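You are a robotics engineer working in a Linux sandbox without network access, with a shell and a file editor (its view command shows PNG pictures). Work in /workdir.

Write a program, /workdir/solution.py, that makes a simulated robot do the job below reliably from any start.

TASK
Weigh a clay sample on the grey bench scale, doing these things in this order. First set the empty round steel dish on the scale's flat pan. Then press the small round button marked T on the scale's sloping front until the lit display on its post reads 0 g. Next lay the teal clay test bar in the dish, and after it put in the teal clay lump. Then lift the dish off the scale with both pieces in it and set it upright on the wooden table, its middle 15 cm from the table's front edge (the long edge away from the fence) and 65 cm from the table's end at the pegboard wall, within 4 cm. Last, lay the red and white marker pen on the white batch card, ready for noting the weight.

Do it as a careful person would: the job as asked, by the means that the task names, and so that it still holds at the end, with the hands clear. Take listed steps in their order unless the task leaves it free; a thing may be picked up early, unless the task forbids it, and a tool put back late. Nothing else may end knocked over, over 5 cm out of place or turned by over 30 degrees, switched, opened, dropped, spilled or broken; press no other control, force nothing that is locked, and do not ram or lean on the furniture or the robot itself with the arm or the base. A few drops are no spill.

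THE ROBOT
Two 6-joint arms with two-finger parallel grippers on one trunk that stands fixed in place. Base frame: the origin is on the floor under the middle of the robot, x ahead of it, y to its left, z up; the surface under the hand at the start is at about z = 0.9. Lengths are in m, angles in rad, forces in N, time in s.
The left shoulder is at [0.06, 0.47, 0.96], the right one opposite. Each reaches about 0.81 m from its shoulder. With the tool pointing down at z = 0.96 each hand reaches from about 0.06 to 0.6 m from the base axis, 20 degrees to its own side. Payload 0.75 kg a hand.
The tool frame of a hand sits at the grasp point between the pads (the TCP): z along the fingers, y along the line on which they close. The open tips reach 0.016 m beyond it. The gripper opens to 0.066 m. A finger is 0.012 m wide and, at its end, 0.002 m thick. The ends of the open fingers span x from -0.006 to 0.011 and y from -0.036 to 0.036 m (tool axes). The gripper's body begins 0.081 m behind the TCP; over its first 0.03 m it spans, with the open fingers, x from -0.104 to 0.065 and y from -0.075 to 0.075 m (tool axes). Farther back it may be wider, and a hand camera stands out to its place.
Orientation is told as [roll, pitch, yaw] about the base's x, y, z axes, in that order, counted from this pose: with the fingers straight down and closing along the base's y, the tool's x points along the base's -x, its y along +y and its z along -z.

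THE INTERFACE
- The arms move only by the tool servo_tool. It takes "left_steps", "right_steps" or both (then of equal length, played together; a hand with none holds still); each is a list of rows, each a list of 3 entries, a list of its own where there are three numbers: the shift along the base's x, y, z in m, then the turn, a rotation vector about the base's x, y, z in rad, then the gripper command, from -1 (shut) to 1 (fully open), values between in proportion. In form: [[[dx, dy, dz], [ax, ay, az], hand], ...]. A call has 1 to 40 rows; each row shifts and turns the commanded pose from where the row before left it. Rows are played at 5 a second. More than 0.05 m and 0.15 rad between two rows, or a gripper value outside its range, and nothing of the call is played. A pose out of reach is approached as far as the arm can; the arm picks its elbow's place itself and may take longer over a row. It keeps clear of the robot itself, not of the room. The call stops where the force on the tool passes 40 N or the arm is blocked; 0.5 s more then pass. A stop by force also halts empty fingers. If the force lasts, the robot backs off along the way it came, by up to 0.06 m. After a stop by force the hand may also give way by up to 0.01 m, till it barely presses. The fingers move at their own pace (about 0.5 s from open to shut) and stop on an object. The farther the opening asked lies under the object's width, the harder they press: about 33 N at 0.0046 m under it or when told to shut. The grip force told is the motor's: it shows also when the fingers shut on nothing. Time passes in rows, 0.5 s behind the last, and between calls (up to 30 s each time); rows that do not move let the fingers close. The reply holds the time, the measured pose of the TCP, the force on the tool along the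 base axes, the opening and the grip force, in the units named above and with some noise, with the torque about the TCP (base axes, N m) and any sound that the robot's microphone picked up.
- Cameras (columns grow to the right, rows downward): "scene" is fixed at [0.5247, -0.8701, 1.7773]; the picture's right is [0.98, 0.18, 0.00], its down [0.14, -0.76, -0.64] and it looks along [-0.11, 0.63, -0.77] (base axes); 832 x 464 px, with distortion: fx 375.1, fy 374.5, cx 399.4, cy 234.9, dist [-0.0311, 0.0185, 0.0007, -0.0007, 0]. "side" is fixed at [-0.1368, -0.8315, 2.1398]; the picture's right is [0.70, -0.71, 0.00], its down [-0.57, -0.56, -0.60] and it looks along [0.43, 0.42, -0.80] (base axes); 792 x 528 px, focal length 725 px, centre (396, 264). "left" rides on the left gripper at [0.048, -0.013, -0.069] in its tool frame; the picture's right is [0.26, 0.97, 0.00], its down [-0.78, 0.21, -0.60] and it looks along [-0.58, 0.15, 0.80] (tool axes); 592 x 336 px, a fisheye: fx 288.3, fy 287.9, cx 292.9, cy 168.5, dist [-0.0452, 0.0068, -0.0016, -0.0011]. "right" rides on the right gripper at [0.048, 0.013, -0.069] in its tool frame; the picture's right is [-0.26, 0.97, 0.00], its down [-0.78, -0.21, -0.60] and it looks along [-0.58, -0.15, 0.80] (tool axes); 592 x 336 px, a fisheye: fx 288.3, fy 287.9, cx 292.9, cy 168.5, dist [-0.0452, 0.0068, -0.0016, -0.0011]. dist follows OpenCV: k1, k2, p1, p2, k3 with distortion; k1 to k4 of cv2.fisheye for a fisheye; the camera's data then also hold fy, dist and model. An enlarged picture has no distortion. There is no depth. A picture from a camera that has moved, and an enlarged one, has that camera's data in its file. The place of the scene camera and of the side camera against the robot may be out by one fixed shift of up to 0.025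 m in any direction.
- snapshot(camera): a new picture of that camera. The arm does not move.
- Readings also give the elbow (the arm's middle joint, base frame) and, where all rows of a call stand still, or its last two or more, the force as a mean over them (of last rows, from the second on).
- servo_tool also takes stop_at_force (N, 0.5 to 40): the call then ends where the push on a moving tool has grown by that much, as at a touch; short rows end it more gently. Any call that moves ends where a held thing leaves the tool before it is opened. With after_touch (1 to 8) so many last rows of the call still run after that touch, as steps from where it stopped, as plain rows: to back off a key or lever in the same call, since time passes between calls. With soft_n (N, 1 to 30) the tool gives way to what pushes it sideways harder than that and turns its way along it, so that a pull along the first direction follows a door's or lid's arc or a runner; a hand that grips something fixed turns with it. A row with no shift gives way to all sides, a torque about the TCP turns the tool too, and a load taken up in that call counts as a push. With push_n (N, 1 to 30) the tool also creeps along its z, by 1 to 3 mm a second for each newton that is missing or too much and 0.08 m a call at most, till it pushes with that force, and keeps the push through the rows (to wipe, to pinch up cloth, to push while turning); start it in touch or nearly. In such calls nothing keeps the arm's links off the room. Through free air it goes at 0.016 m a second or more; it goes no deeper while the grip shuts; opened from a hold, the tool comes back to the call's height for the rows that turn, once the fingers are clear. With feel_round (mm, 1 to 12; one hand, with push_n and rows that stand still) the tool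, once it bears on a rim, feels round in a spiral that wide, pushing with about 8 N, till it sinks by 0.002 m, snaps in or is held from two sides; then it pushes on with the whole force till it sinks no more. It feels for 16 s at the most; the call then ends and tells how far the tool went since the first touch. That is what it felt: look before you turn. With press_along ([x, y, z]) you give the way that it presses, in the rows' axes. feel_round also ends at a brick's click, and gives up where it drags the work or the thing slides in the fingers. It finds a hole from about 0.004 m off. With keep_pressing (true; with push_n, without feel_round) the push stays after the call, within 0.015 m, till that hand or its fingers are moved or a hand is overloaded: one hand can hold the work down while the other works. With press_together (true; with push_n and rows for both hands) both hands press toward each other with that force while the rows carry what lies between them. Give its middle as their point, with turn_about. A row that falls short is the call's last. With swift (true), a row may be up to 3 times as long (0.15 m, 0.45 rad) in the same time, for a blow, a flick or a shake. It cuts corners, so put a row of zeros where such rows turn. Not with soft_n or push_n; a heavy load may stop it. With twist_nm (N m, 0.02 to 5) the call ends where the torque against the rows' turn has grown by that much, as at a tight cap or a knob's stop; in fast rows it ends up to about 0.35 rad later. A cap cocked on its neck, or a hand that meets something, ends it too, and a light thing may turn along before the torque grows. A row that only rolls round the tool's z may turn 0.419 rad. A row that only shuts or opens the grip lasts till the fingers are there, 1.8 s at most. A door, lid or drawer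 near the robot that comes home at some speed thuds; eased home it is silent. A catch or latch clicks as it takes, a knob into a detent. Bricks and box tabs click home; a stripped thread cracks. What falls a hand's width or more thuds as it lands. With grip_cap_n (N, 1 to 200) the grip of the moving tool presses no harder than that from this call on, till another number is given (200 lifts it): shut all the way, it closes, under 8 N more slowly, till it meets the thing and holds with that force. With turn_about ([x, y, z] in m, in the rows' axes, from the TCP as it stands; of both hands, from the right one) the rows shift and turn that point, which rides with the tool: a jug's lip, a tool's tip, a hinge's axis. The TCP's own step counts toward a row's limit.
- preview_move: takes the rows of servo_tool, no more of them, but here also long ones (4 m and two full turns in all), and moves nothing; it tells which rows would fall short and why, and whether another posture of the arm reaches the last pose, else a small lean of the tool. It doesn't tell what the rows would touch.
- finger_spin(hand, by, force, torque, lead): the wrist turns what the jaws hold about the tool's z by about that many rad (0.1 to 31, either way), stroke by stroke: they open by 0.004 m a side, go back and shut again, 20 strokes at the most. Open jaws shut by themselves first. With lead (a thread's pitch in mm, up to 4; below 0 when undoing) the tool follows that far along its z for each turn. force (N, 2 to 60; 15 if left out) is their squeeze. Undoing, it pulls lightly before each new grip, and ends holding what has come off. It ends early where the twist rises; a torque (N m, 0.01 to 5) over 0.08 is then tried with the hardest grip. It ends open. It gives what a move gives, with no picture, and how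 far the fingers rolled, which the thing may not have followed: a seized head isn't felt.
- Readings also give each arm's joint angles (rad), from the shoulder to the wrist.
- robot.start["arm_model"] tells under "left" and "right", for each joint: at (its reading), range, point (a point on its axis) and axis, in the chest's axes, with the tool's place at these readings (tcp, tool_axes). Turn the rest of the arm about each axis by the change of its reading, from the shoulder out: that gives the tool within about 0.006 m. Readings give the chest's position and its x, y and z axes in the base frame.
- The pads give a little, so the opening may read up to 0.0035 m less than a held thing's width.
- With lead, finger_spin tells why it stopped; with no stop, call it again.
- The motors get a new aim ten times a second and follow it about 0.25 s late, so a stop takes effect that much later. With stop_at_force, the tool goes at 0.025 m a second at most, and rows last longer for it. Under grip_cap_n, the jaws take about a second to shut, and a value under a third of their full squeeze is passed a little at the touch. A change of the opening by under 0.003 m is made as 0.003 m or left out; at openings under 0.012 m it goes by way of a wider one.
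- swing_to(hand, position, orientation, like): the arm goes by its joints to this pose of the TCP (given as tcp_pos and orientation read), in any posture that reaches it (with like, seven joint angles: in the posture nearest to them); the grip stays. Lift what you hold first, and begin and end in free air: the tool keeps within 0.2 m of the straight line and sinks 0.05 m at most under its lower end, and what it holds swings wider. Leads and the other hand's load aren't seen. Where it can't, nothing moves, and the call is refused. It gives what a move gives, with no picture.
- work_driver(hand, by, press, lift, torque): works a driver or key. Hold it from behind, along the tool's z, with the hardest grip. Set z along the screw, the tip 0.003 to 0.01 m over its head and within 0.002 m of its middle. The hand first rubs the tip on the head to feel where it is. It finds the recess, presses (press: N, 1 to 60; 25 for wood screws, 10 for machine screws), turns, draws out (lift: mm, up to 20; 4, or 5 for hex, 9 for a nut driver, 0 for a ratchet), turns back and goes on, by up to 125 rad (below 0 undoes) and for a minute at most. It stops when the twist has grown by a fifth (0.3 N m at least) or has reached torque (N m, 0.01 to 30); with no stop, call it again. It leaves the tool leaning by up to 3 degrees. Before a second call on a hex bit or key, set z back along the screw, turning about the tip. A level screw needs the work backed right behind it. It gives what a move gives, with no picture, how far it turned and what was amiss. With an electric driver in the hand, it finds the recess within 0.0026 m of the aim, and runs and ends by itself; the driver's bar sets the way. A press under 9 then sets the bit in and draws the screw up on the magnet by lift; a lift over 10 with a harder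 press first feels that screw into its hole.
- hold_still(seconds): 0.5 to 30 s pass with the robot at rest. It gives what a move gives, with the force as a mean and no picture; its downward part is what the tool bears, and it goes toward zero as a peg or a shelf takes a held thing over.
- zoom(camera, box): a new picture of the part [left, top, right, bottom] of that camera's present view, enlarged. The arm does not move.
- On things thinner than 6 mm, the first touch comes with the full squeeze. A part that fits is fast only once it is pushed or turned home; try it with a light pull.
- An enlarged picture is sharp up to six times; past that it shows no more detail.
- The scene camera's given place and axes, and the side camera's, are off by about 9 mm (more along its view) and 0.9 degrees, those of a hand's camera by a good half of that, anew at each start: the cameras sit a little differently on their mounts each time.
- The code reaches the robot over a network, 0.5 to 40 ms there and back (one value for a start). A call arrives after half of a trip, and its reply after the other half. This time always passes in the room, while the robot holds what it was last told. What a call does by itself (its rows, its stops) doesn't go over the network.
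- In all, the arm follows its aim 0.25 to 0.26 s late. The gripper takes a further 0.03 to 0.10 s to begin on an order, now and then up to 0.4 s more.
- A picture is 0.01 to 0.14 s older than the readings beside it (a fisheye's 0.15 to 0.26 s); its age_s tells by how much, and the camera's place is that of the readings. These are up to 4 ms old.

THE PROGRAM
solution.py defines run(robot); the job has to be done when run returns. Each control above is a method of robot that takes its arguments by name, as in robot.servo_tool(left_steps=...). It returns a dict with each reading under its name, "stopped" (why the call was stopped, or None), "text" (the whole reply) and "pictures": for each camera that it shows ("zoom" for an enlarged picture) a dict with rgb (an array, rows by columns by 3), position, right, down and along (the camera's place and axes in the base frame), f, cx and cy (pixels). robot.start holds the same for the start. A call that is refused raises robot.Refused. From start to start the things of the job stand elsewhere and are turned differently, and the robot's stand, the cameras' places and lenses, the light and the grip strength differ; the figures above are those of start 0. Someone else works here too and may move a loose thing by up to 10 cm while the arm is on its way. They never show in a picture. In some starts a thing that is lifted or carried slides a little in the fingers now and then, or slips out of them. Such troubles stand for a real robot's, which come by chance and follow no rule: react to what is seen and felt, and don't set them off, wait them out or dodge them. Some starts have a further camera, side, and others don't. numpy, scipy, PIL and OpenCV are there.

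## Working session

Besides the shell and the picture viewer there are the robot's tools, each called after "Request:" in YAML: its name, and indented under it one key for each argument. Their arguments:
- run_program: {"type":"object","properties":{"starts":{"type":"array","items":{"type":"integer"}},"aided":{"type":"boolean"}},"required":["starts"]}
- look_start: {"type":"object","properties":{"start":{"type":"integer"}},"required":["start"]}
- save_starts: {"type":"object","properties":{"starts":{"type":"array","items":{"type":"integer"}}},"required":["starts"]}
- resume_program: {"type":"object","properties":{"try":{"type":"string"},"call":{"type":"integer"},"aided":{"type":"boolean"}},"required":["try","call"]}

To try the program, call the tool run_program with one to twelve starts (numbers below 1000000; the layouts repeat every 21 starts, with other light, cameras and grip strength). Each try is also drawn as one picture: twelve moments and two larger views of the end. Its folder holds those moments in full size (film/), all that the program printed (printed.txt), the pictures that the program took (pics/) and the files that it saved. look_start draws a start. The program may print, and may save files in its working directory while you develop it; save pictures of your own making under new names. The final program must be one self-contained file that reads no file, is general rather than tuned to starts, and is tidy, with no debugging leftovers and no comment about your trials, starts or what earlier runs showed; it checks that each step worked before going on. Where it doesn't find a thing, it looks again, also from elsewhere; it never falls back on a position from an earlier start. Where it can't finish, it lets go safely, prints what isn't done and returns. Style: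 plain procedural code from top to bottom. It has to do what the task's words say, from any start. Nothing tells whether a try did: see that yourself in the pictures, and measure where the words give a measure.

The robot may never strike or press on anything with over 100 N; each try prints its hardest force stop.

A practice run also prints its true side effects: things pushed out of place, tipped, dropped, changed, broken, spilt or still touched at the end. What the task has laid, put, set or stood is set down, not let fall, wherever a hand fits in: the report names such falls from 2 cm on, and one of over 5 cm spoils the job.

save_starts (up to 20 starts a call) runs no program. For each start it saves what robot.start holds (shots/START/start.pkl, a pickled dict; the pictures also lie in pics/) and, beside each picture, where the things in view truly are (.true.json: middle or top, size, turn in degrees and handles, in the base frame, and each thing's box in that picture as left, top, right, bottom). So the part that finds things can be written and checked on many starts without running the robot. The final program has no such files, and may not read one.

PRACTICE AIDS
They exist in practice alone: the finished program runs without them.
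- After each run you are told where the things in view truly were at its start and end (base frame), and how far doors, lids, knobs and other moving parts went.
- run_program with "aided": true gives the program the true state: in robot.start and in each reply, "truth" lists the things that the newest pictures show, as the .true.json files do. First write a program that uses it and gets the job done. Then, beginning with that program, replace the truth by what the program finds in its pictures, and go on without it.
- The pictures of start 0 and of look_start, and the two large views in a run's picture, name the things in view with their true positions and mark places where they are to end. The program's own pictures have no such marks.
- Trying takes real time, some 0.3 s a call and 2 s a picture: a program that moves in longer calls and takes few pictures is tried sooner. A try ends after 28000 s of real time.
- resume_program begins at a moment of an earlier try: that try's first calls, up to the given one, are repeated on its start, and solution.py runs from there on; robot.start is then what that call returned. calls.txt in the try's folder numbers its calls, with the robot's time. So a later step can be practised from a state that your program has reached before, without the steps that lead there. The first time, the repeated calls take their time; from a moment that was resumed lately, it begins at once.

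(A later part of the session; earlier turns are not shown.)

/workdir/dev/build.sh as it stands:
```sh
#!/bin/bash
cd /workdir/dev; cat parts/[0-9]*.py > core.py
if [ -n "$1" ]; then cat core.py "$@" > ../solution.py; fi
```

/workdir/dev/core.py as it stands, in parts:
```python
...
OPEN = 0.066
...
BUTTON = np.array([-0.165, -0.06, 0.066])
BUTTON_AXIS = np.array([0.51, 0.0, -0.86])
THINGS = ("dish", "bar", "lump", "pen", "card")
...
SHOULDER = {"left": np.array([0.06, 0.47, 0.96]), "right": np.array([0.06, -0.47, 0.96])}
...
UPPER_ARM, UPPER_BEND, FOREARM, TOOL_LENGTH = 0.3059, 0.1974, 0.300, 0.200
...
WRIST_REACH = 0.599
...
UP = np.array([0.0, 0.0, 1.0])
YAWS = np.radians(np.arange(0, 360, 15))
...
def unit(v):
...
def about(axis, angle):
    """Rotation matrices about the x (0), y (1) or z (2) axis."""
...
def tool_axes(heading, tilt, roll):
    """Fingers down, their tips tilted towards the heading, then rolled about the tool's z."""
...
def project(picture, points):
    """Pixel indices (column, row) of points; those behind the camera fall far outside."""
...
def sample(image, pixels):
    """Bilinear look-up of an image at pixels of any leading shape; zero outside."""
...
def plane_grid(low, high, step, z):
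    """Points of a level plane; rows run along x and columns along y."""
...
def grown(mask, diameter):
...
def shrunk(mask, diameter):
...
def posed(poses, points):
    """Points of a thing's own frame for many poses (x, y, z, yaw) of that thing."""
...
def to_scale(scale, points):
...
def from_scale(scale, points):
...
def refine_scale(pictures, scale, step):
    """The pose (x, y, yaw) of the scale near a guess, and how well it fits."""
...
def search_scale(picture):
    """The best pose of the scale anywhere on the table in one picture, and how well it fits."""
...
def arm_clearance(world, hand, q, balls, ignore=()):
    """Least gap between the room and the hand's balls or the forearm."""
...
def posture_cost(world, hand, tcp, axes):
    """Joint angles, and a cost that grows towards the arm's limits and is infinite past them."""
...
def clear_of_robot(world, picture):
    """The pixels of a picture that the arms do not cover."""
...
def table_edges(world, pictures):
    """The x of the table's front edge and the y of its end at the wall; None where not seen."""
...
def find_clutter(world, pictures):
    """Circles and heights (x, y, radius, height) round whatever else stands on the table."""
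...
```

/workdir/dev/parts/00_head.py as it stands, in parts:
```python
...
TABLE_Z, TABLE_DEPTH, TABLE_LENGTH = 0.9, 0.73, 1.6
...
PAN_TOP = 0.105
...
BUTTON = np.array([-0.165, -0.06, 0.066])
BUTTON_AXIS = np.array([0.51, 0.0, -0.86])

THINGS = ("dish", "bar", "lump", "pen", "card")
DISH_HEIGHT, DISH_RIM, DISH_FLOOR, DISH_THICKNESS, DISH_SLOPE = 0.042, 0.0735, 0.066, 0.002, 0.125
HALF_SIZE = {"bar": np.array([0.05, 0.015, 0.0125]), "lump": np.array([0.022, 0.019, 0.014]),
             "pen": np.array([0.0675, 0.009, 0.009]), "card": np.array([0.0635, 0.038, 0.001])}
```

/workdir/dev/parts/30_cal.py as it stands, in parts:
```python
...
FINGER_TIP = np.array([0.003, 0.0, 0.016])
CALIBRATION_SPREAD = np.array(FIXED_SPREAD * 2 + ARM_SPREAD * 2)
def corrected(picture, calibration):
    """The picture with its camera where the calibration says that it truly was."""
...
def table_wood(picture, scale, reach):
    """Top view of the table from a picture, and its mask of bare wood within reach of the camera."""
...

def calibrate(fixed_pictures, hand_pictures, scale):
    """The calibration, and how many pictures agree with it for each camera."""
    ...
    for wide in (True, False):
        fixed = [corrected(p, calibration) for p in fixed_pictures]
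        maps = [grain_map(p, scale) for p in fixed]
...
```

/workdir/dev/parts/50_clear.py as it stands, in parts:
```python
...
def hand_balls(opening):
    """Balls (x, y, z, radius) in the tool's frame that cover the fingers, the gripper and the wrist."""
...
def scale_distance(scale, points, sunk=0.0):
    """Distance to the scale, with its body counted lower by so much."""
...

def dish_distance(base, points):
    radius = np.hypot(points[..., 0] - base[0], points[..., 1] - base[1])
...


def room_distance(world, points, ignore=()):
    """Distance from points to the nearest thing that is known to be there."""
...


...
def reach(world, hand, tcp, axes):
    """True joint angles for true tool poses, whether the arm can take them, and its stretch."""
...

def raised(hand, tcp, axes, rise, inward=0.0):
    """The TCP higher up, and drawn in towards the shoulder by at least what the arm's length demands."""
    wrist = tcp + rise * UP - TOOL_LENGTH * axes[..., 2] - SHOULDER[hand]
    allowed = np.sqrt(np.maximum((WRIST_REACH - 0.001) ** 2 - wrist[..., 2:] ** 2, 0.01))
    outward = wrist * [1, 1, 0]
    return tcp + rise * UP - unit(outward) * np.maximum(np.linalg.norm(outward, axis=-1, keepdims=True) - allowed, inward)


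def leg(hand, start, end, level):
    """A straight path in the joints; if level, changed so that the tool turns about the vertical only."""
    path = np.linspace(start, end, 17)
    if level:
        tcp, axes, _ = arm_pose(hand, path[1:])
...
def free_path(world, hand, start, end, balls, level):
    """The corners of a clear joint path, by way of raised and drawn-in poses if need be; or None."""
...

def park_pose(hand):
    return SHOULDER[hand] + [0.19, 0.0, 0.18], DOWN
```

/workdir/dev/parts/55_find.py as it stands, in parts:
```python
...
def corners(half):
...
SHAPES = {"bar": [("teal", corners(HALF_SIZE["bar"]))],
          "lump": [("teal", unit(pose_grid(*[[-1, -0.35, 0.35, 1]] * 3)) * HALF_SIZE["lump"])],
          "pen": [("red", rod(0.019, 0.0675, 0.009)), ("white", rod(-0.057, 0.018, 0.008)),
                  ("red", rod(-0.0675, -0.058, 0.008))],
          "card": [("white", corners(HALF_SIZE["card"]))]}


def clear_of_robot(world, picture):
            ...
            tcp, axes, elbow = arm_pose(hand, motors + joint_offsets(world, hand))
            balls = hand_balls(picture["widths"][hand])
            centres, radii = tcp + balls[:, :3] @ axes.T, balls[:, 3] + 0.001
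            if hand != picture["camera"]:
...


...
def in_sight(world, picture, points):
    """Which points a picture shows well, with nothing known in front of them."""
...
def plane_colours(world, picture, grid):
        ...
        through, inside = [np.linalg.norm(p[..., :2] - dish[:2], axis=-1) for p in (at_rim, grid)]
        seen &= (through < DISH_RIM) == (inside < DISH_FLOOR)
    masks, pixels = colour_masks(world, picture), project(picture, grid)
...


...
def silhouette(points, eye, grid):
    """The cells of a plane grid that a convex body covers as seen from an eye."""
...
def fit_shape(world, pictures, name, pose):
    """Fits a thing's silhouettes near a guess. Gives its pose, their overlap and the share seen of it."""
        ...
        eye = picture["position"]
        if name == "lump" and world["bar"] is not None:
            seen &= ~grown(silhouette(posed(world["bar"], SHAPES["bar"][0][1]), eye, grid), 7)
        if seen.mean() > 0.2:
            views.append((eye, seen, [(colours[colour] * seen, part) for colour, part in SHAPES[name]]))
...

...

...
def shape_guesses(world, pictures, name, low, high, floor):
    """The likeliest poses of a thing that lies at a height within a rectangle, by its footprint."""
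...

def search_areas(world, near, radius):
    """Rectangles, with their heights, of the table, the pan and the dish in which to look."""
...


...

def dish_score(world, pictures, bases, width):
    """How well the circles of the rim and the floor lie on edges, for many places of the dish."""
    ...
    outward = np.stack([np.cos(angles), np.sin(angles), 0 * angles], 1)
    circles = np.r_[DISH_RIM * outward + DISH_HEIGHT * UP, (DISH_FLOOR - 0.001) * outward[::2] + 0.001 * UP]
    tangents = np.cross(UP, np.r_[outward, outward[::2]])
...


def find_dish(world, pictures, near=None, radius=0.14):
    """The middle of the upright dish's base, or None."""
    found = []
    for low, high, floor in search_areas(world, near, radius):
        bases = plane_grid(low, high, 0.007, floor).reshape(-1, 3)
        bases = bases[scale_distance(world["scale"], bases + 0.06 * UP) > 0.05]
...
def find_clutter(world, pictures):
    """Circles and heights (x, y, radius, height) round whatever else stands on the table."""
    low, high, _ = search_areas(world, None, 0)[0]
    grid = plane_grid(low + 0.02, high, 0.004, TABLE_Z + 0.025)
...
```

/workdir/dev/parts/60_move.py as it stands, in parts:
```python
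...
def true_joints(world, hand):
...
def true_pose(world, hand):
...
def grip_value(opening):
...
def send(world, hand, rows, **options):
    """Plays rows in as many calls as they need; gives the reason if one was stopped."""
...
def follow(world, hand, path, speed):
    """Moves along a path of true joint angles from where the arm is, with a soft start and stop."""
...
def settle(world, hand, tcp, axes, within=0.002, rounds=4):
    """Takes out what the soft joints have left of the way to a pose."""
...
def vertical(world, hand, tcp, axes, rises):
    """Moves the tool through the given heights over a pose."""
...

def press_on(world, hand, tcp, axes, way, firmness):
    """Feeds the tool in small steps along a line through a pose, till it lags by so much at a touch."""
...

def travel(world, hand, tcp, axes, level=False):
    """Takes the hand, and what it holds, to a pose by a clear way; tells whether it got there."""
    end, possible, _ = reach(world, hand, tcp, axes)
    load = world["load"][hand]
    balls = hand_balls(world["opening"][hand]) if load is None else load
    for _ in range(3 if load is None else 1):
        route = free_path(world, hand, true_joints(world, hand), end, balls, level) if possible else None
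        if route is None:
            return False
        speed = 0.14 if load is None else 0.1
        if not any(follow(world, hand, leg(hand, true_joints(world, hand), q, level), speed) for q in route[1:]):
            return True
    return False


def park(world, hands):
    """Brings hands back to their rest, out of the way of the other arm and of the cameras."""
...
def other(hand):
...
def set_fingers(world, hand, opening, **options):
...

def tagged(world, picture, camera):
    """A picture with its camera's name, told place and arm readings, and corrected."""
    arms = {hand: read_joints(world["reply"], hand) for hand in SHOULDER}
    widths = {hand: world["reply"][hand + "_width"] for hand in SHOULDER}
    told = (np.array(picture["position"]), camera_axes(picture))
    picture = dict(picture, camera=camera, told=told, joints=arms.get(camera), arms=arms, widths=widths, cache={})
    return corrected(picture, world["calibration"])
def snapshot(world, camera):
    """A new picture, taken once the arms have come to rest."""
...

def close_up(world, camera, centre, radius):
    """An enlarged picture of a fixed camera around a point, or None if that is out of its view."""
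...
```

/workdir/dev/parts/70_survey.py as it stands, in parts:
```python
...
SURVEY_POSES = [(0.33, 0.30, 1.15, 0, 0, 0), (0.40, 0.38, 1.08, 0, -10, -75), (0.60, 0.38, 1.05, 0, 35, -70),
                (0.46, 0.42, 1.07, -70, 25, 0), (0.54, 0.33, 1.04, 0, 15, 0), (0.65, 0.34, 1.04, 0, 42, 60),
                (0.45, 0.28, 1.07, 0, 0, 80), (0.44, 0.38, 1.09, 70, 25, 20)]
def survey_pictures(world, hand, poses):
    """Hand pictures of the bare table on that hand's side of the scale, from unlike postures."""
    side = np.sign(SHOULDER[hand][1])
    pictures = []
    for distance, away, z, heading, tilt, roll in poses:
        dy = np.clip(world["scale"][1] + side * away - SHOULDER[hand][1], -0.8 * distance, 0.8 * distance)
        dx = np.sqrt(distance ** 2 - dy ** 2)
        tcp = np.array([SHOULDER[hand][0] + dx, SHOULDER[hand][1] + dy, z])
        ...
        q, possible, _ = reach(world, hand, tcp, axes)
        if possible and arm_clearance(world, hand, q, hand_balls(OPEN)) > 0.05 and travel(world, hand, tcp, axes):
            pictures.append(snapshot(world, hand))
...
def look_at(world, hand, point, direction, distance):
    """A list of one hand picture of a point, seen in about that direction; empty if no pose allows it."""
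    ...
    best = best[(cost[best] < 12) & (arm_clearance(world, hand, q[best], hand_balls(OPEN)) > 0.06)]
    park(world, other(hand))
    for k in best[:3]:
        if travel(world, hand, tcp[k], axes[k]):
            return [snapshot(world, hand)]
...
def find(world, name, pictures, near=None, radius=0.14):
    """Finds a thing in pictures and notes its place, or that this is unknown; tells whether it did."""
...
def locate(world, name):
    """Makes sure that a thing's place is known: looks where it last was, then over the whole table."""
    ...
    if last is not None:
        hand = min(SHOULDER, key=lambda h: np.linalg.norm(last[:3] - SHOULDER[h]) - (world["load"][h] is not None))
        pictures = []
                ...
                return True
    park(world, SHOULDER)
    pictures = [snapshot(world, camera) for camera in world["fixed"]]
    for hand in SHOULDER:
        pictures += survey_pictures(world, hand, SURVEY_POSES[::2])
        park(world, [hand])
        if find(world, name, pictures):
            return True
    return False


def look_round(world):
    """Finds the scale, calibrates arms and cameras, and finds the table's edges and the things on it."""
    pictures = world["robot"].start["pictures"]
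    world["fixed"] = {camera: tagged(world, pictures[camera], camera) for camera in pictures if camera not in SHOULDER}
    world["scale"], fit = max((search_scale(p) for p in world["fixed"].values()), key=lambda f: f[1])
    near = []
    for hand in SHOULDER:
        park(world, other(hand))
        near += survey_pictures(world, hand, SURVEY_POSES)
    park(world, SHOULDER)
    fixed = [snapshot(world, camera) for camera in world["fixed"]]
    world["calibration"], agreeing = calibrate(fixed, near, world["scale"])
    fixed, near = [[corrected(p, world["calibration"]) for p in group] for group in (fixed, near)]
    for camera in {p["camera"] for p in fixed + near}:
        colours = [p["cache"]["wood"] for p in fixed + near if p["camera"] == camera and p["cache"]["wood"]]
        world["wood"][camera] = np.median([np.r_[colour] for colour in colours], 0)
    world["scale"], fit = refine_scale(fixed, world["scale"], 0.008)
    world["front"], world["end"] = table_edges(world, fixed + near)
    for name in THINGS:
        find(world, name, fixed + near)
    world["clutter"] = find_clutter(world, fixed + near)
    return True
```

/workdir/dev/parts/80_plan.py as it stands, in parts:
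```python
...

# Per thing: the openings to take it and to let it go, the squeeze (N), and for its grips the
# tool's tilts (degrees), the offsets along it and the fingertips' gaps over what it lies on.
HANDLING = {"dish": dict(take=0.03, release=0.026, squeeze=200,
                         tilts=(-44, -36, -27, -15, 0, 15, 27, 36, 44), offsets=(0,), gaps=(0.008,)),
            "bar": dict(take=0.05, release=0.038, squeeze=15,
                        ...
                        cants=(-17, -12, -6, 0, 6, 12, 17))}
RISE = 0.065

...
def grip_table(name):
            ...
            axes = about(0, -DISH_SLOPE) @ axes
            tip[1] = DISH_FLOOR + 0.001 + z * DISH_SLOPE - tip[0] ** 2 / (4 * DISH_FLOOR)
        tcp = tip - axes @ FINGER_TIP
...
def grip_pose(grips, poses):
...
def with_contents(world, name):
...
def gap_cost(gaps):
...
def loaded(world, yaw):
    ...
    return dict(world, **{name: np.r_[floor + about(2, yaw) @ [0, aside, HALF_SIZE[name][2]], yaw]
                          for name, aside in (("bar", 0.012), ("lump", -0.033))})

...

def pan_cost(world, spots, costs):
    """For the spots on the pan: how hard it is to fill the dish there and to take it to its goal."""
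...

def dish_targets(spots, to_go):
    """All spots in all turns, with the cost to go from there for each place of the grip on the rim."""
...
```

```bash
cd /workdir/dev; cp -r parts parts_v1; python - <<'E'
def sub(f,a,b,n=1):
    s=open('parts/'+f).read(); assert s.count(a)>=1,(f,a); 
    if n==1: assert s.count(a)==1,(f,a,s.count(a))
    open('parts/'+f,'w').write(s.replace(a,b))
def cut(f,a,b,new=''):
    s=open('parts/'+f).read(); i=s.index(a); j=s.index(b,i) if b else len(s)
    open('parts/'+f,'w').write(s[:i]+new+s[j:])
sub('00_head.py','DISH_HEIGHT, DISH_RIM, DISH_FLOOR, DISH_THICKNESS, DISH_SLOPE = 0.042, 0.0735, 0.066, 0.002, 0.125',
 'DISH_HEIGHT, DISH_RIM, DISH_FOOT = 0.042, 0.0735, 0.065\nDISH_FLOOR, DISH_SLOPE = 0.0135, 0.34  # the height at which things lie in it, and its wall\'s lean')
sub('00_head.py','BUTTON_AXIS = np.array([0.51, 0.0, -0.86])','BUTTON_AXIS = np.array([0.51, 0.0, -0.86])\nDISPLAY = np.array([0.126, 0.0, 0.377])')
cut('50_clear.py','def dish_distance','def room_distance','''def wall_radius(height):
    return DISH_RIM - (DISH_HEIGHT - height) * np.tan(DISH_SLOPE)


def dish_distance(base, points):
    radius = np.hypot(points[..., 0] - base[0], points[..., 1] - base[1])
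    height = points[..., 2] - base[2]
    level = np.clip(height - (wall_radius(height) - radius) * np.sin(2 * DISH_SLOPE) / 2, 0, DISH_HEIGHT)
    return np.hypot(radius - wall_radius(level), height - level) - 0.0015


''')
cut('50_clear.py','def raised','def leg','''def raised(hand, tcp, axes, rise, inward=0.0):
    """The TCP higher up, at first in the fingers' plane, and drawn in by at least what the arm's length demands."""
    closing = axes[..., 1]
    slant = -closing * [1, 1, 0] * closing[..., 2:] / np.maximum(1 - closing[..., 2:] ** 2, 0.5)
    tcp = tcp + rise * UP + min(rise, 0.03) * slant
    wrist = tcp - TOOL_LENGTH * axes[..., 2] - SHOULDER[hand]
    allowed = np.sqrt(np.maximum((WRIST_REACH - 0.001) ** 2 - wrist[..., 2:] ** 2, 0.01))
    outward = wrist * [1, 1, 0]
    return tcp - unit(outward) * np.maximum(np.linalg.norm(outward, axis=-1, keepdims=True) - allowed, inward)


''')
sub('55_find.py','(inside < DISH_FLOOR)','(inside < DISH_FOOT + 0.003)')
sub('55_find.py','(DISH_FLOOR - 0.001) * outward[::2]','DISH_FOOT * outward[::2]')
cut('55_find.py','def search_areas','def dish_score','''def search_areas(world, name, near=None, radius=0.0):
    """Rectangles, with their heights, of the table, the pan and the dish in which a thing may lie."""
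    pan = from_scale(world["scale"], [0, 0, PAN_TOP])
    areas = [(np.array([world["front"], world["end"] - TABLE_LENGTH]) + 0.01,
              np.array([world["front"] + TABLE_DEPTH - 0.03, world["end"] - 0.07]), TABLE_Z)]
    if name != "card":
        areas.append((pan[:2] - [0.11, 0.15], pan[:2] + [0.11, 0.15], pan[2]))
    if name in ("bar", "lump") and world["dish"] is not None:
        areas.append((world["dish"][:2] - 0.05, world["dish"][:2] + 0.05, world["dish"][2] + DISH_FLOOR))
    if near is not None:
        areas = [(np.maximum(low, near[:2] - radius), np.minimum(high, near[:2] + radius), z) for low, high, z in areas]
    return [(low, high, z) for low, high, z in areas if (low < high).all()]


def over_dish(world, point):
    return world["dish"] is not None and np.linalg.norm(point[:2] - world["dish"][:2]) < DISH_FOOT - 0.008


def in_dish(world, name):
    return world[name] is not None and over_dish(world, world[name])


def find_shape(world, pictures, name, near, radius):
    """The pose (x, y, z, yaw) of the bar, lump, pen or card, or None."""
    found = []
    for low, high, floor in search_areas(world, name, near, radius):
        dish_floor = world["dish"] is not None and floor == world["dish"][2] + DISH_FLOOR
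        for guess in shape_guesses(world, pictures, name, low, high, floor):
            if scale_distance(world["scale"], guess[:3]) > 0 and over_dish(world, guess) == dish_floor:
                sharp = sorted(pictures, key=lambda p: np.linalg.norm(p["position"] - guess[:3]) / p["f"])
                sharp = [p for p in sharp if in_sight(world, p, posed(guess, corners(HALF_SIZE[name]) / 2)).mean() > 0.4]
                found.append(fit_shape(world, sharp[:3], name, guess))
    found = [(overlap, pose) for pose, overlap, share in found if overlap > 0.55 and share > 0.55]
    return max(found, key=lambda f: f[0])[1] if found else None


''')
sub('55_find.py','def find_dish(world, pictures, near=None, radius=0.14):','def find_dish(world, pictures, near, radius):')
sub('55_find.py','in search_areas(world, near, radius):\n        bases','in search_areas(world, "dish", near, radius):\n        bases')
sub('55_find.py','search_areas(world, None, 0)[0]','search_areas(world, "card")[0]')
sub('55_find.py','''    if name == "lump" and world["bar"] is not None:
            seen &= ~grown(silhouette(posed(world["bar"], SHAPES["bar"][0][1]), eye, grid), 7)
''','''    if name in COVERED_BY and world[COVERED_BY[name]] is not None:
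            cover = np.concatenate([part for _, part in SHAPES[COVERED_BY[name]]])
            seen &= ~grown(silhouette(posed(world[COVERED_BY[name]], cover), eye, grid), 7)
''')
sub('55_find.py','''          "card": [("white", corners(HALF_SIZE["card"]))]}
''','''          "card": [("white", corners(HALF_SIZE["card"]))]}
COVERED_BY = {"lump": "bar", "card": "pen"}
''')
sub('55_find.py','''            balls = hand_balls(picture["widths"][hand])
''','''            balls = picture["balls"][hand]
''')
cut('60_move.py','def press_on','def travel','''def press_on(world, hand, way, force):
    """Lets the tool creep along a direction till it pushes with that force."""
    still = [[0, 0, 0], [0, 0, 0], grip_value(world["opening"][hand])]
    return send(world, hand, [still] * 22, push_n=force, press_along=unit(way).tolist())


def has_load(world, hand):
    """Whether the fingers are shut on something."""
    return world["opening"][hand] == 0 and world["reply"][hand + "_width"] > 0.0012


''')
cut('60_move.py','def travel','def park','''def travel(world, hand, tcp, axes, level=False):
    """Takes the hand, and what it holds, to a pose by a clear way; tells whether it got there."""
    end, possible, _ = reach(world, hand, tcp, axes)
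    load = world["load"][hand]
    balls = hand_balls(world["opening"][hand]) if load is None else load
    for speed in np.array([1, 0.5, 0.3]) * (0.14 if load is None else 0.1):
        route = free_path(world, hand, true_joints(world, hand), end, balls, level) if possible else None
        if route is None or (load is not None and not has_load(world, hand)):
            return False
        if not any(follow(world, hand, leg(hand, true_joints(world, hand), q, level), speed) for q in route[1:]):
            return True
    return False


''')
sub('60_move.py','''    widths = {hand: world["reply"][hand + "_width"] for hand in SHOULDER}
''','''    balls = {hand: hand_balls(world["reply"][hand + "_width"]) if load is None else load for hand, load in world["load"].items()}
''')
sub('60_move.py','widths=widths','balls=balls')
cut('60_move.py','def close_up',None)
s=open('parts/60_move.py').read().rstrip()+'\n\n\n'; open('parts/60_move.py','w').write(s)
sub('80_plan.py','''"dish": dict(take=0.03, release=0.026, squeeze=200,
                         tilts=(-44, -36, -27, -15, 0, 15, 27, 36, 44), offsets=(0,), gaps=(0.008,)),''','''"dish": dict(take=0.03, release=0.026, squeeze=200,
                         tilts=(-44, -36, -27, -15, 0, 15, 27, 36, 44), offsets=(0,), gaps=(DISH_FLOOR + 0.003,)),''')
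sub('80_plan.py','tip[1] = DISH_FLOOR + 0.001 + z * DISH_SLOPE - tip[0] ** 2 / (4 * DISH_FLOOR)','tip[1] = wall_radius(z) - tip[0] ** 2 / (4 * DISH_FOOT)')
sub('80_plan.py','DISH_THICKNESS','DISH_FLOOR',2)
sub('80_plan.py','(("bar", 0.012), ("lump", -0.033))','(("bar", 0.011), ("lump", -0.033))')
E
cat t42.py
```

```text
from common import *
import core as C, sys, time
from multiprocessing import Pool
LAY=pickle.load(open('layouts.pkl','rb'))
def desc(w,name,m):
    if m is None: return name+' NONE'
    hand,grip,o,t=m
    st=[C.reach(w,hand,*C.grip_pose(grip,p))[2] for p in (o,t)]
    tilt=np.degrees(np.arccos(-grip['axes'][2,2]))
    where=''
    if name=='dish': where='pan%s'%np.round(C.to_scale(w['scale'],t[:3])[:2]*100).astype(int) if t[2]>0.95 else 'G%.0f'%(1e3*np.linalg.norm(t[:3]-C.goal_place(w))) if np.linalg.norm(t[:3]-C.goal_place(w))<0.02 else 'tab%s'%np.round(C.to_scale(w['scale'],t[:3])[:2]*100).astype(int)
    if name in('bar','lump'): where='h%.0f'%(1e3*(t[2]-w['dish'][2]-0.002-C.HALF_SIZE[name][2]))+(' z%.0f x%.0f'%(1e3*grip['tcp'][2],1e3*grip['tcp'][0]) if name=='bar' else '')
    if o[4]: name+='(cant%.0f)'%np.degrees(o[4])
    if name[:3]=='pen': where='off%.0f a%.0f'%(1e3*np.linalg.norm(t[:2]-w['card'][:2]),np.degrees(np.arcsin(abs(np.sin(t[3]-w['card'][3])))))
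    return '%s %s t%.0f %.0f/%.0f %s c%.1f'%(name,hand[0].upper(),tilt,st[0]*1e3,st[1]*1e3,where,w['cost'])
def apply(w,name,m):
    hand,grip,o,t=m
    if name=='dish':
        for k in('bar','lump'):
            if C.in_dish(w,k): w[k]=np.r_[t[:3]+C.about(2,t[3]-o[3])@(w[k][:3]-o[:3]),w[k][3]+t[3]-o[3]]
        w['dish']=t[:3].copy()
    else: w[name]=t[:4].copy()
def one(n):
    w=dict(LAY[n],calibration=np.zeros(36)); w['lump']=w['lump'].copy(); w['lump'][2]=0.914; out=[]; t0=time.time()
    def step(name,tg):
        m=C.choose_move(w,name,*tg); out.append(desc(w,name,m))
        if m: apply(w,name,m)
        return m
    for _ in range(3):
        spots,togo=C.towards_pan(w)
        if w['dish'][2]>0.95 and togo[0,0]>=togo[np.flatnonzero(spots[:,2]>0.95)].min()-1e-6+0 and togo[0,0]<togo[spots[:,2]>0.95].min()+C.HOP_COST: break
        if not step('dish',C.dish_targets(w,spots,togo)): break
    step('bar',C.bar_targets(w)); step('lump',C.lump_targets(w))
    for _ in range(3):
        if np.linalg.norm(w['dish']-C.goal_place(w))<0.02: break
        if not step('dish',C.dish_targets(w,*C.towards_goal(w))): break
    step('pen',C.pen_targets(w))
    print(n,'%.0fs'%(time.time()-t0),' | '.join(out),flush=True)
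if __name__=='__main__':
    with Pool(2) as p: p.map(one,[int(a) for a in sys.argv[1:]] or range(21),1)
```

```bash
cd /workdir/dev; cat > ed.py <<'E'
def sub(f,a,b,n=1):
    s=open('/workdir/dev/parts/'+f).read(); assert s.count(a)>=1,(f,a); 
    if n==1: assert s.count(a)==1,(f,a,s.count(a))
    open('/workdir/dev/parts/'+f,'w').write(s.replace(a,b))
def cut(f,a,b,new=''):
    s=open('/workdir/dev/parts/'+f).read(); i=s.index(a); j=s.index(b,i) if b else len(s)
    open('/workdir/dev/parts/'+f,'w').write(s[:i]+new+s[j:])
E
cat > parts/85_act.py <<'E'
# ---------------------------------------------------------------- taking, carrying and setting down

BASE = {"bar": "dish", "lump": "dish", "pen": "card"}


def seen_shift(world, hand, name):
    """Looks at a thing again; gives its small shift (x, y, z, yaw, cant), or None if it is not there any more."""
    before = world[name]
    if not find(world, name, [snapshot(world, hand)], before, 0.035):
        return None
    shift = np.r_[world[name][:3] - before[:3], 0, 0]
    if name in ("bar", "pen"):
        shift[3] = (world[name][3] - before[3] + np.pi / 2) % np.pi - np.pi / 2
    return shift if np.linalg.norm(shift[:3]) < 0.02 and abs(shift[3]) < 0.2 else None


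def lift(world, hand):
    tcp, axes = true_pose(world, hand)
    vertical(world, hand, tcp, axes, [0.015, 0.03, 0.045, RISE])
    settle(world, hand, raised(hand, tcp, axes, RISE), axes, 0.008, 2)


def take(world, hand, name, grip, origin):
    """Grips a thing, once a look from above has shown it still there; gives its pose, or None."""
    tcp, axes = grip_pose(grip, origin)
    open_fingers(world, hand, HANDLING[name]["take"])
    shift = seen_shift(world, hand, name) if travel(world, hand, raised(hand, tcp, axes, RISE), axes) else None
    if shift is None or not reach(world, hand, *grip_pose(grip, origin + shift))[1]:
        return None
    tcp, axes = grip_pose(grip, origin + shift)
    blocked = (settle(world, hand, raised(hand, tcp, axes, 0.045), axes) or vertical(world, hand, tcp, axes, [0.03, 0.012])
               or settle(world, hand, tcp, axes, 0.0015, 3))
    if not blocked and np.linalg.norm(true_pose(world, hand)[0] - tcp) < 0.009:
        set_fingers(world, hand, 0.0, grip_cap_n=HANDLING[name]["squeeze"])
        if has_load(world, hand):
            return origin + shift
        set_fingers(world, hand, HANDLING[name]["take"], grip_cap_n=200)
    lift(world, hand)
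    world[name] = None
    return None


def has_moved(world, name):
    """Whether the fixed cameras show a thing at a new place, which is then noted."""
    before, pictures = world[name], fixed_pictures(world)
    if not find(world, name, pictures, before, 0.01) and find(world, name, pictures, before):
        if np.linalg.norm(world[name][:2] - before[:2]) > 0.015:
            return True
    world[name] = world["last"][name] = before
    return False


def carry(world, hand, name, grip, target, find_targets):
    """Brings a held thing over a target, which follows what it is to lie on; gives that target, or None."""
    for _ in range(3):
        tcp, axes = grip_pose(grip, target)
        if not travel(world, hand, raised(hand, tcp, axes, RISE), axes, name == "dish"):
            return None
        if find_targets is None or name not in BASE or not has_moved(world, BASE[name]):
            return target
        targets, cost = find_targets(world)
        cost = cost + grip_costs(world, hand, {key: value[None] for key, value in grip.items()}, targets, "release")[:, 0]
        if np.isinf(cost).all():
            return None
        target = targets[cost.argmin()]
    return None


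def touch_down(world, hand, name, way):
    """Lowers a held thing along a direction till it rests."""
    for _ in range(5):
        before = true_pose(world, hand)[0]
        stopped = press_on(world, hand, way, HANDLING[name]["push"])
        if stopped or np.linalg.norm(true_pose(world, hand)[0] - before) < 0.002:
            return


def set_down(world, hand, name, grip, target):
    """Lowers a held thing on its target; if it meets something on the way, it is lifted again."""
    tcp, axes = grip_pose(grip, target)
    if not settle(world, hand, raised(hand, tcp, axes, 0.04), axes):
        touch_down(world, hand, name, tcp - true_pose(world, hand)[0])
        if true_pose(world, hand)[0][2] - tcp[2] < HANDLING[name]["slide"]:
            return True
    vertical(world, hand, tcp, axes, [RISE])
    return False


def let_go(world, hand, name):
    opening = max(world["reply"][hand + "_width"] + 0.01, HANDLING[name]["release"] * (name in ("dish", "pen")))
    set_fingers(world, hand, min(opening, OPEN), grip_cap_n=200)
    world["load"][hand] = None


def move(world, name, find_targets):
    """One go at moving a thing to the best of its targets, or else back, with a look at where it has ended."""
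    plan = choose_move(world, name, *find_targets(world))
    if plan is None:
        world[name] = None
        return
    hand, grip, origin, target = plan
    park(world, other(hand))
    origin = take(world, hand, name, grip, origin)
    if origin is None:
        return
    cargo = {thing: (world[thing][:3] - origin[:3]) @ about(2, origin[3]) for thing in with_contents(world, name)}
    world.update(dict.fromkeys(cargo))
    world["load"][hand] = grip["release"]
    lift(world, hand)
    for place, find_places in ((target, find_targets), (origin, None)):
        place = carry(world, hand, name, grip, place, find_places)
        if not has_load(world, hand) or (place is not None and set_down(world, hand, name, grip, place)):
            break
    else:
        touch_down(world, hand, name, -UP)
    tcp, axes = true_pose(world, hand)
    for thing, place in cargo.items():
        world["last"][thing] = tcp + axes @ grip["axes"].T @ (place - grip["tcp"])
    let_go(world, hand, name)
    lift(world, hand)
    open_fingers(world, hand, OPEN)
    picture = snapshot(world, hand)
    for thing in cargo:
        find(world, thing, [picture], world["last"][thing], 0.04)


# ---------------------------------------------------------------- setting the scale to zero

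def find_button(world, picture, guess):
    """The middle of the dark button on the scale's slope, near a guess; or None."""
    patch = plane_grid((-0.035, -0.035), (0.0355, 0.0355), 0.001, 0.0)
    grid = guess + patch @ (about(2, world["scale"][2]) @ about(1, -np.arcsin(BUTTON_AXIS[0]))).T
    radius, pixels = np.linalg.norm(patch, axis=-1), project(picture, grid)
    inside, around = (radius < 0.0085) * 1.0, ((radius > 0.0115) & (radius < 0.015)) * 1.0
    level = np.log(sample(picture["rgb"].astype(np.float32), pixels).mean(-1) + 10)
    score = cv2.filter2D(level, -1, around / around.sum() - inside / inside.sum())
    score *= (radius < 0.02) & shrunk(sample(clear_of_robot(world, picture), pixels) > 0.5, 25)
    return grid[np.unravel_index(score.argmax(), score.shape)] if score.max() > 0.25 else None


def display_view(world, picture):
    patch = plane_grid((-0.04, -0.075), (0.04, 0.075), 0.0005, 0.0)
    return sample(picture["rgb"].astype(np.float32), project(picture, from_scale(world["scale"], DISPLAY - patch[..., ::-1])))


def display_reads_zero(world, picture):
    return True


def press_button(world, hand, axes, force):
    """Presses T with the shut fingertips, once the hand camera has shown it."""
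    button, way = from_scale(world["scale"], BUTTON), axes[:, 2]
    open_fingers(world, hand, OPEN)
    if travel(world, hand, button - axes @ FINGER_TIP - 0.055 * way, axes):
        button = find_button(world, snapshot(world, hand), button)
        if button is not None:
            tcp = button - axes @ FINGER_TIP
            set_fingers(world, hand, 0.0)
            if not settle(world, hand, tcp - 0.025 * way, axes) and not settle(world, hand, tcp - 0.012 * way, axes, 0.0015):
                press_on(world, hand, way, force)
            settle(world, hand, tcp - 0.055 * way, axes, 0.008, 2)
            open_fingers(world, hand, OPEN)


def tare(world):
    """Presses T, a little harder each time, till the display reads 0 g."""
    facing = about(2, world["scale"][2])
    axes = tool_axes(world["scale"][2], np.arcsin(BUTTON_AXIS[0]), YAWS)
    tcp = from_scale(world["scale"], BUTTON - 0.03 * BUTTON_AXIS) - axes @ FINGER_TIP
    costs = {}
    for hand in SHOULDER:
        q, cost = posture_cost(world, hand, tcp, axes)
        costs[hand] = cost + 0.2 * np.abs(q[:, 5]) + gap_cost(arm_clearance(world, hand, q, hand_balls(OPEN)))
    hand = min(costs, key=lambda h: costs[h].min())
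    park(world, other(hand))
    for force, aside in ((4, 0.0), (7, 0.3), (10, -0.3)):
        press_button(world, hand, axes[costs[hand].argmin()], force)
        pictures = look_at(world, hand, from_scale(world["scale"], DISPLAY), unit(facing @ [1, aside, 0]), 0.22)
        world["tared"] = any(display_reads_zero(world, picture) for picture in pictures)
        if world["tared"]:
            return


E
cat > parts/90_job.py <<'E'
# ---------------------------------------------------------------- the job

def dish_on_pan(world):
    return bool(on_pan(world, world["dish"]))


def set_dish_on_pan(world):
    """Moves the dish, from hand to hand if need be, to a spot on the pan where it can be filled."""
    for _ in range(4):
        spots, costs = dish_spots(world)
        finish = pan_cost(world, spots, costs)
        to_go = dish_routes(costs, contents_cost(world), finish)
        if finish[0] < to_go[0, 0] + 3:
            return
        move(world, "dish", lambda _: dish_targets(spots, to_go))
        if not locate(world, "dish"):
            return


def bar_in_dish(world):
    ends = posed(world["bar"], corners(HALF_SIZE["bar"]))
    return (np.linalg.norm(ends[:, :2] - world["dish"][:2], axis=1) < DISH_RIM).all()


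def dish_at_goal(world):
    return np.linalg.norm(world["dish"] - goal_place(world)) < 0.027


def pen_on_card(world):
    offset = (world["pen"][:3] - world["card"][:3]) @ about(2, world["card"][3])
    return (np.abs(offset[:2]) < HALF_SIZE["card"][:2] - 0.01).all()


# Each aim: its words, the things to know the place of, its check and the work towards it.
DISH_ON_PAN = ("set the dish on the pan", ["dish"], dish_on_pan, set_dish_on_pan)
ZERO = ("set the display to 0 g", [], lambda world: world["tared"], tare)
BAR = ("lay the bar in the dish", ["dish", "bar"], bar_in_dish, lambda world: move(world, "bar", bar_targets))
LUMP = ("put the lump in the dish", ["dish", "lump"], lambda world: in_dish(world, "lump"),
        lambda world: move(world, "lump", lump_targets))
DISH_AT_GOAL = ("set the dish at its place on the table", ["dish"], dish_at_goal,
                lambda world: move(world, "dish", goal_targets))
PEN = ("lay the pen on the card", ["pen", "card"], pen_on_card, lambda world: move(world, "pen", pen_targets))
WEIGHING, CLEARING = [DISH_ON_PAN, ZERO, BAR, LUMP], [BAR, LUMP, DISH_AT_GOAL, PEN]


def work_through(world, aims):
    """Works on the first aim that is not met, till all are; gives the aims from the one that it had to give up."""
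    goes = [0] * len(aims)
    while True:
        for k, (_, things, is_met, work) in enumerate(aims):
            if not all(locate(world, name) for name in things):
                return aims[k:]
            if not is_met(world):
                break
        else:
            return []
        goes[k] += 1
        if goes[k] > 7:
            return aims[k:]
        work(world)


def look_again(world):
    """With the hands clear, forgets the place of whatever the fixed cameras do not show there."""
    park(world, SHOULDER)
    pictures = fixed_pictures(world)
    for name in ("dish", "pen", "card"):
        find(world, name, pictures, world[name], 0.01)


def do_job(world):
    """Gives the aims that are not met."""
    if not look_round(world):
        return WEIGHING + CLEARING[2:]
    left = work_through(world, WEIGHING)
    if left:
        return left + CLEARING[2:]
    left = work_through(world, CLEARING)
    if left:
        return left
    look_again(world)
    return work_through(world, CLEARING)


def run(robot):
    world = dict(dict.fromkeys(THINGS), robot=robot, reply=robot.start, calibration=np.zeros(len(CALIBRATION_SPREAD)),
                 opening=dict.fromkeys(SHOULDER, OPEN), load=dict.fromkeys(SHOULDER), last={}, wood={}, tared=False)
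    left = do_job(world)
    if "end" in world:
        park(world, SHOULDER)
    print("Not done: " + "; ".join(aim[0] for aim in left) + "." if left else "The job is done.")
E
python - <<'E'
from ed import *
cut('60_move.py','def has_load','def travel','''def has_load(world, hand):
    """Whether the shut fingers hold something; after a stop they first get the time to close."""
    if world["reply"]["stopped"]:
        set_fingers(world, hand, 0.0)
    return world["reply"][hand + "_width"] > 0.0012


''')
sub('60_move.py','def tagged','''def open_fingers(world, hand, opening):
    """Sets the empty fingers, at the hand's rest if there is no room for that where they are."""
    if opening != world["opening"][hand]:
        if arm_clearance(world, hand, true_joints(world, hand), hand_balls(opening)) < 0.006:
            park(world, [hand])
        set_fingers(world, hand, opening)


def tagged''')
s=open('parts/60_move.py').read().rstrip()+'''


def fixed_pictures(world):
    return [snapshot(world, camera) for camera in world["robot"].start["pictures"] if camera not in SHOULDER]


'''; open('parts/60_move.py','w').write(s)
sub('70_survey.py','''    park(world, other(hand))
    for k in best[:3]:''','''    park(world, other(hand))
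    open_fingers(world, hand, OPEN)
    for k in best[:3]:''')
sub('70_survey.py','''    side = np.sign(SHOULDER[hand][1])
    pictures = []
''','''    side = np.sign(SHOULDER[hand][1])
    pictures = []
    park(world, other(hand))
    open_fingers(world, hand, OPEN)
''')
sub('70_survey.py','hand_balls(OPEN)) > 0.05 and travel','hand_balls(OPEN)) > 0.03 and travel')
sub('70_survey.py',' - (world["load"][h] is not None))',')')
cut('70_survey.py','''    park(world, SHOULDER)
    pictures = [snapshot''',None,'''    park(world, SHOULDER)
    pictures = fixed_pictures(world)
    for hand in SHOULDER:
        pictures += survey_pictures(world, hand, SURVEY_POSES[::2])
        if find(world, name, pictures):
            return True
    return False


def learn_table(world, pictures):
    """Notes the wood's colour for each camera and the table's edges; tells whether these were seen."""
    for camera in {p["camera"] for p in pictures}:
        colours = [np.r_[p["cache"]["wood"]] for p in pictures if p["camera"] == camera and p["cache"].get("wood")]
        if not colours:
            return False
        world["wood"][camera] = np.median(colours, 0)
    front, end = table_edges(world, pictures)
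    if front is not None and end is not None:
        world["front"], world["end"] = front, end
    return front is not None and end is not None


def first_look(world):
    """Finds the scale and the table roughly, in the fixed cameras; tells whether it did."""
    fixed = fixed_pictures(world)
    world["scale"], fit = max((search_scale(p) for p in fixed), key=lambda f: f[1])
    world["clutter"] = [(0.6, 0.0, 2.0, 0.075)]
    for picture in fixed:
        table_wood(picture, world["scale"], 3.0)
    return fit > 0.15 and learn_table(world, fixed)


def look_round(world):
    """Calibrates arms and cameras, and finds the scale, the table's edges and the things on it."""
    if not any(first_look(world) for _ in range(3)):
        return False
    near = []
    for aside in (0.0, 0.07):
        for hand in SHOULDER:
            near += survey_pictures(world, hand, np.add(SURVEY_POSES, [0, aside, 0, 0, 0, 0]))
        park(world, SHOULDER)
        fixed = fixed_pictures(world)
        world["calibration"], agreeing = calibrate(fixed, near, world["scale"])
        if min(agreeing[hand] for hand in SHOULDER) >= 5:
            break
    else:
        return False
    fixed, near = [[corrected(p, world["calibration"]) for p in group] for group in (fixed, near)]
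    world["scale"], _ = refine_scale(fixed, world["scale"], 0.008)
    if not learn_table(world, fixed + near):
        return False
    for name in THINGS:
        find(world, name, fixed + near)
    world["clutter"] = find_clutter(world, fixed + near)
    return True


''')
sub('30_cal.py','def calibrate(fixed_pictures, hand_pictures, scale):','def calibrate(far_pictures, hand_pictures, scale):')
sub('30_cal.py','for p in fixed_pictures]','for p in far_pictures]')
cut('80_plan.py','# Per thing: the openings','RISE = 0.065','''# Per thing: the openings to take it and to let it go, the squeeze and the push to set it down (N),
# how far it may have slid in the fingers, and for its grips the tool's tilts and cants (degrees),
# the offsets along it and the fingertips' gaps over what it stands on.
HANDLING = {"dish": dict(take=0.03, release=0.026, squeeze=200, push=5, slide=0.032,
                         tilts=(-44, -36, -27, -15, 0, 15, 27, 36, 44), offsets=(0,), gaps=(DISH_FLOOR + 0.003,)),
            "bar": dict(take=0.05, release=0.04, squeeze=15, push=2, slide=0.018,
                        tilts=(0, 15, 27, 36, 43), offsets=(-0.024, -0.012, 0), gaps=(0.004, 0.011),
                        cants=(-25, -17, -9, 0, 9, 17, 25)),
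            "lump": dict(take=0.066, release=0.048, squeeze=15, push=2, slide=0.018,
                         tilts=(0, 15, 27, 36, 43), offsets=(0,), gaps=(0.003,)),
            "pen": dict(take=0.036, release=0.032, squeeze=25, push=2, slide=0.03,
                        tilts=(0, 15, 27, 36, 43), offsets=(-0.045, -0.03, -0.015, 0), gaps=(0.002,),
                        cants=(-17, -12, -6, 0, 6, 12, 17))}
''')
cut('80_plan.py','def pan_cost','def dish_targets','''def on_pan(world, bases):
    x, y, z = np.moveaxis(to_scale(world["scale"], bases), -1, 0)
    return (z > 0.05) & (np.abs(x) < 0.052) & (np.abs(y) < 0.092)


def pan_cost(world, spots, costs):
    """For the spots on the pan: how hard it is to fill the dish there and to take it to its goal."""
    onward = dish_routes(costs, contents_cost(loaded(world, 0.0)), goal_cost(world, spots)).min(1)
    cost = np.full(len(spots), np.inf)
    for k in np.flatnonzero(on_pan(world, spots)):
        future = dict(world, dish=spots[k])
        filling = 0.0 if world["bar"] is None else transfer_cost(future, "bar", *bar_places(future, 0.0)).min()
        off_middle = ((to_scale(world["scale"], spots[k])[:2] / [0.04, 0.07]) ** 2).sum()
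        cost[k] = min(onward[k], 30) + 2 * min(filling, 30) + 0.7 * off_middle
    return cost


''')
s=open('t42.py').read()
i=s.index('    for _ in range(3):\n        spots,togo'); j=s.index("    step('bar'")
s=s[:i]+'''    for _ in range(3):
        spots,costs=C.dish_spots(w); finish=C.pan_cost(w,spots,costs); togo=C.dish_routes(costs,C.contents_cost(w),finish)
        if finish[0]<togo[0,0]+3: break
        if not step('dish',C.dish_targets(spots,togo)): break
'''+s[j:]
s=s.replace("C.dish_targets(w,*C.towards_goal(w))","C.goal_targets(w)").replace(" c%.1f'"," '").replace(",w['cost'])",")").replace("-0.002-C.HALF","-C.DISH_FLOOR-C.HALF")
open('t42.py','w').write(s)
E
./build.sh; export OMP_NUM_THREADS=1 OPENBLAS_NUM_THREADS=1; time python t42.py | sort -n
```

```text
0 54s dish R t33 584/398 pan[0 0]  | bar R t15 542/534 h0 z9 x1  | lump R t0 368/522 h0  | dish R t19 551/544 G0  | pen R t27 444/574 off0 a60 
1 23s dish L t40 466/584 pan[-4  2]  | bar R t27 425/581 h0 z9 x0  | lump R t15 336/576 h0  | dish R t40 529/566 G0  | pen R t43 398/586 off0 a15 
2 61s dish L t19 509/408 tab[-20  27]  | dish R t19 528/480 pan[-2 -2]  | bar R t0 541/565 h0 z8 x-3  | lump R t0 351/548 h0  | dish R t33 480/580 G0  | pen R t43 513/566 off0 a15 
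3 28s dish L t24 507/570 pan[-4  8]  | bar R t36 494/556 h0 z9 x-0  | lump R t27 441/575 h0  | dish L t24 570/308 G0  | pen R t36 280/575 off0 a15 
4 22s dish L t24 570/417 tab[-31   9]  | dish R t24 465/579 pan[-4 -8]  | bar(cant17) R t43 492/591 h0 z16 x-16  | lump R t36 429/592 h7  | dish R t19 589/499 tab[-31  12]  | dish L t19 420/347 G0  | pen R t43 410/591 off18 a15 
5 30s dish L t19 552/372 tab[-23  27]  | dish R t19 541/521 pan[-2 -2]  | bar R t27 514/577 h0 z9 x0  | lump R t27 518/562 h0  | dish R t24 522/577 G0  | pen R t43 479/592 off0 a90 
6 12s dish L t33 445/585 pan[-4  2]  | bar R t43 394/587 h0 z9 x-1  | lump R t27 355/581 h0  | dish L t33 587/321 G0  | pen R t43 322/589 off0 a75 
7 12s dish L t47 547/578 pan[-4 -2]  | bar R t43 502/593 h0 z16 x-16  | lump R t36 361/593 h14  | dish L t47 578/353 G0  | pen R t36 411/587 off18 a45 
8 19s dish L t24 411/572 pan[-4  2]  | bar R t27 486/574 h0 z9 x-12  | lump R t27 520/573 h0  | dish L t24 572/337 G0  | pen R t36 526/564 off0 a15 
9 22s dish L t24 476/573 pan[-4  2]  | bar R t36 530/555 h0 z9 x-0  | lump R t27 432/572 h0  | dish L t24 573/320 G0  | pen R t15 422/554 off0 a0 
10 13s dish L t33 531/583 pan[-4 -2]  | bar R t43 430/590 h0 z12 x-20  | lump R t27 424/593 h0  | dish L t33 584/327 G0  | pen R t36 498/580 off0 a60 
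11 22s dish L t40 508/586 pan[-4  5]  | bar(cant9) R t27 443/592 h0 z9 x0  | lump R t27 272/590 h0  | dish L t40 586/327 G0  | pen(cant-12) R t43 587/593 off10 a60 
12 16s dish L t19 400/570 pan[-4 -5]  | bar R t27 349/585 h0 z9 x-12  | lump R t27 495/588 h0  | dish L t24 563/308 G0  | pen(cant6) R t43 354/595 off10 a90 
13 11s dish L t33 505/574 pan[-4 -2]  | bar R t43 425/593 h0 z9 x-1  | lump R t27 537/583 h0  | dish L t33 577/327 G0  | pen R t43 423/587 off18 a45 
14 31s dish L t19 540/522 tab[-34   0]  | dish R t19 342/548 pan[-4 -8]  | bar(cant-9) R t36 580/580 h0 z9 x-0  | lump R t27 551/587 h0  | dish R t33 549/581 G0  | pen R t43 574/571 off0 a30 
15 16s dish L t19 317/540 pan[-2 -5]  | bar R t36 411/562 h0 z9 x-0  | lump R t27 355/558 h0  | dish L t19 540/321 G0  | pen R t27 346/567 off0 a0 
16 8s dish L t47 571/579 pan[-4  0]  | bar R t43 465/589 h0 z9 x-1  | lump R t36 343/594 h14  | dish L t47 579/325 G0  | pen R t43 470/579 off18 a0 
17 11s dish L t47 540/583 pan[-4  2]  | bar R t43 567/591 h0 z16 x-16  | lump R t43 465/587 h14  | dish L t47 582/330 G0  | pen(cant-12) R t43 589/592 off10 a60 
18 9s dish L t40 531/578 pan[-4 -2]  | bar R t43 469/584 h0 z9 x-1  | lump R t36 523/588 h7  | dish L t40 574/341 G0  | pen R t43 366/579 off0 a60 
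19 22s dish L t40 459/589 pan[-4  8]  | bar R t36 396/564 h0 z9 x-0  | lump R t27 372/590 h0  | dish L t40 586/331 G0  | pen R t36 329/562 off0 a15 
20 60s dish L t40 588/489 tab[-8 27]  | dish R t19 525/482 pan[ 0 -3]  | bar R t15 532/560 h0 z9 x1  | lump R t15 367/550 h0  | dish R t24 479/577 G0  | pen R t27 411/584 off0 a30 
real	4m31.085s
user	7m14.979s
sys	1m1.604s
```

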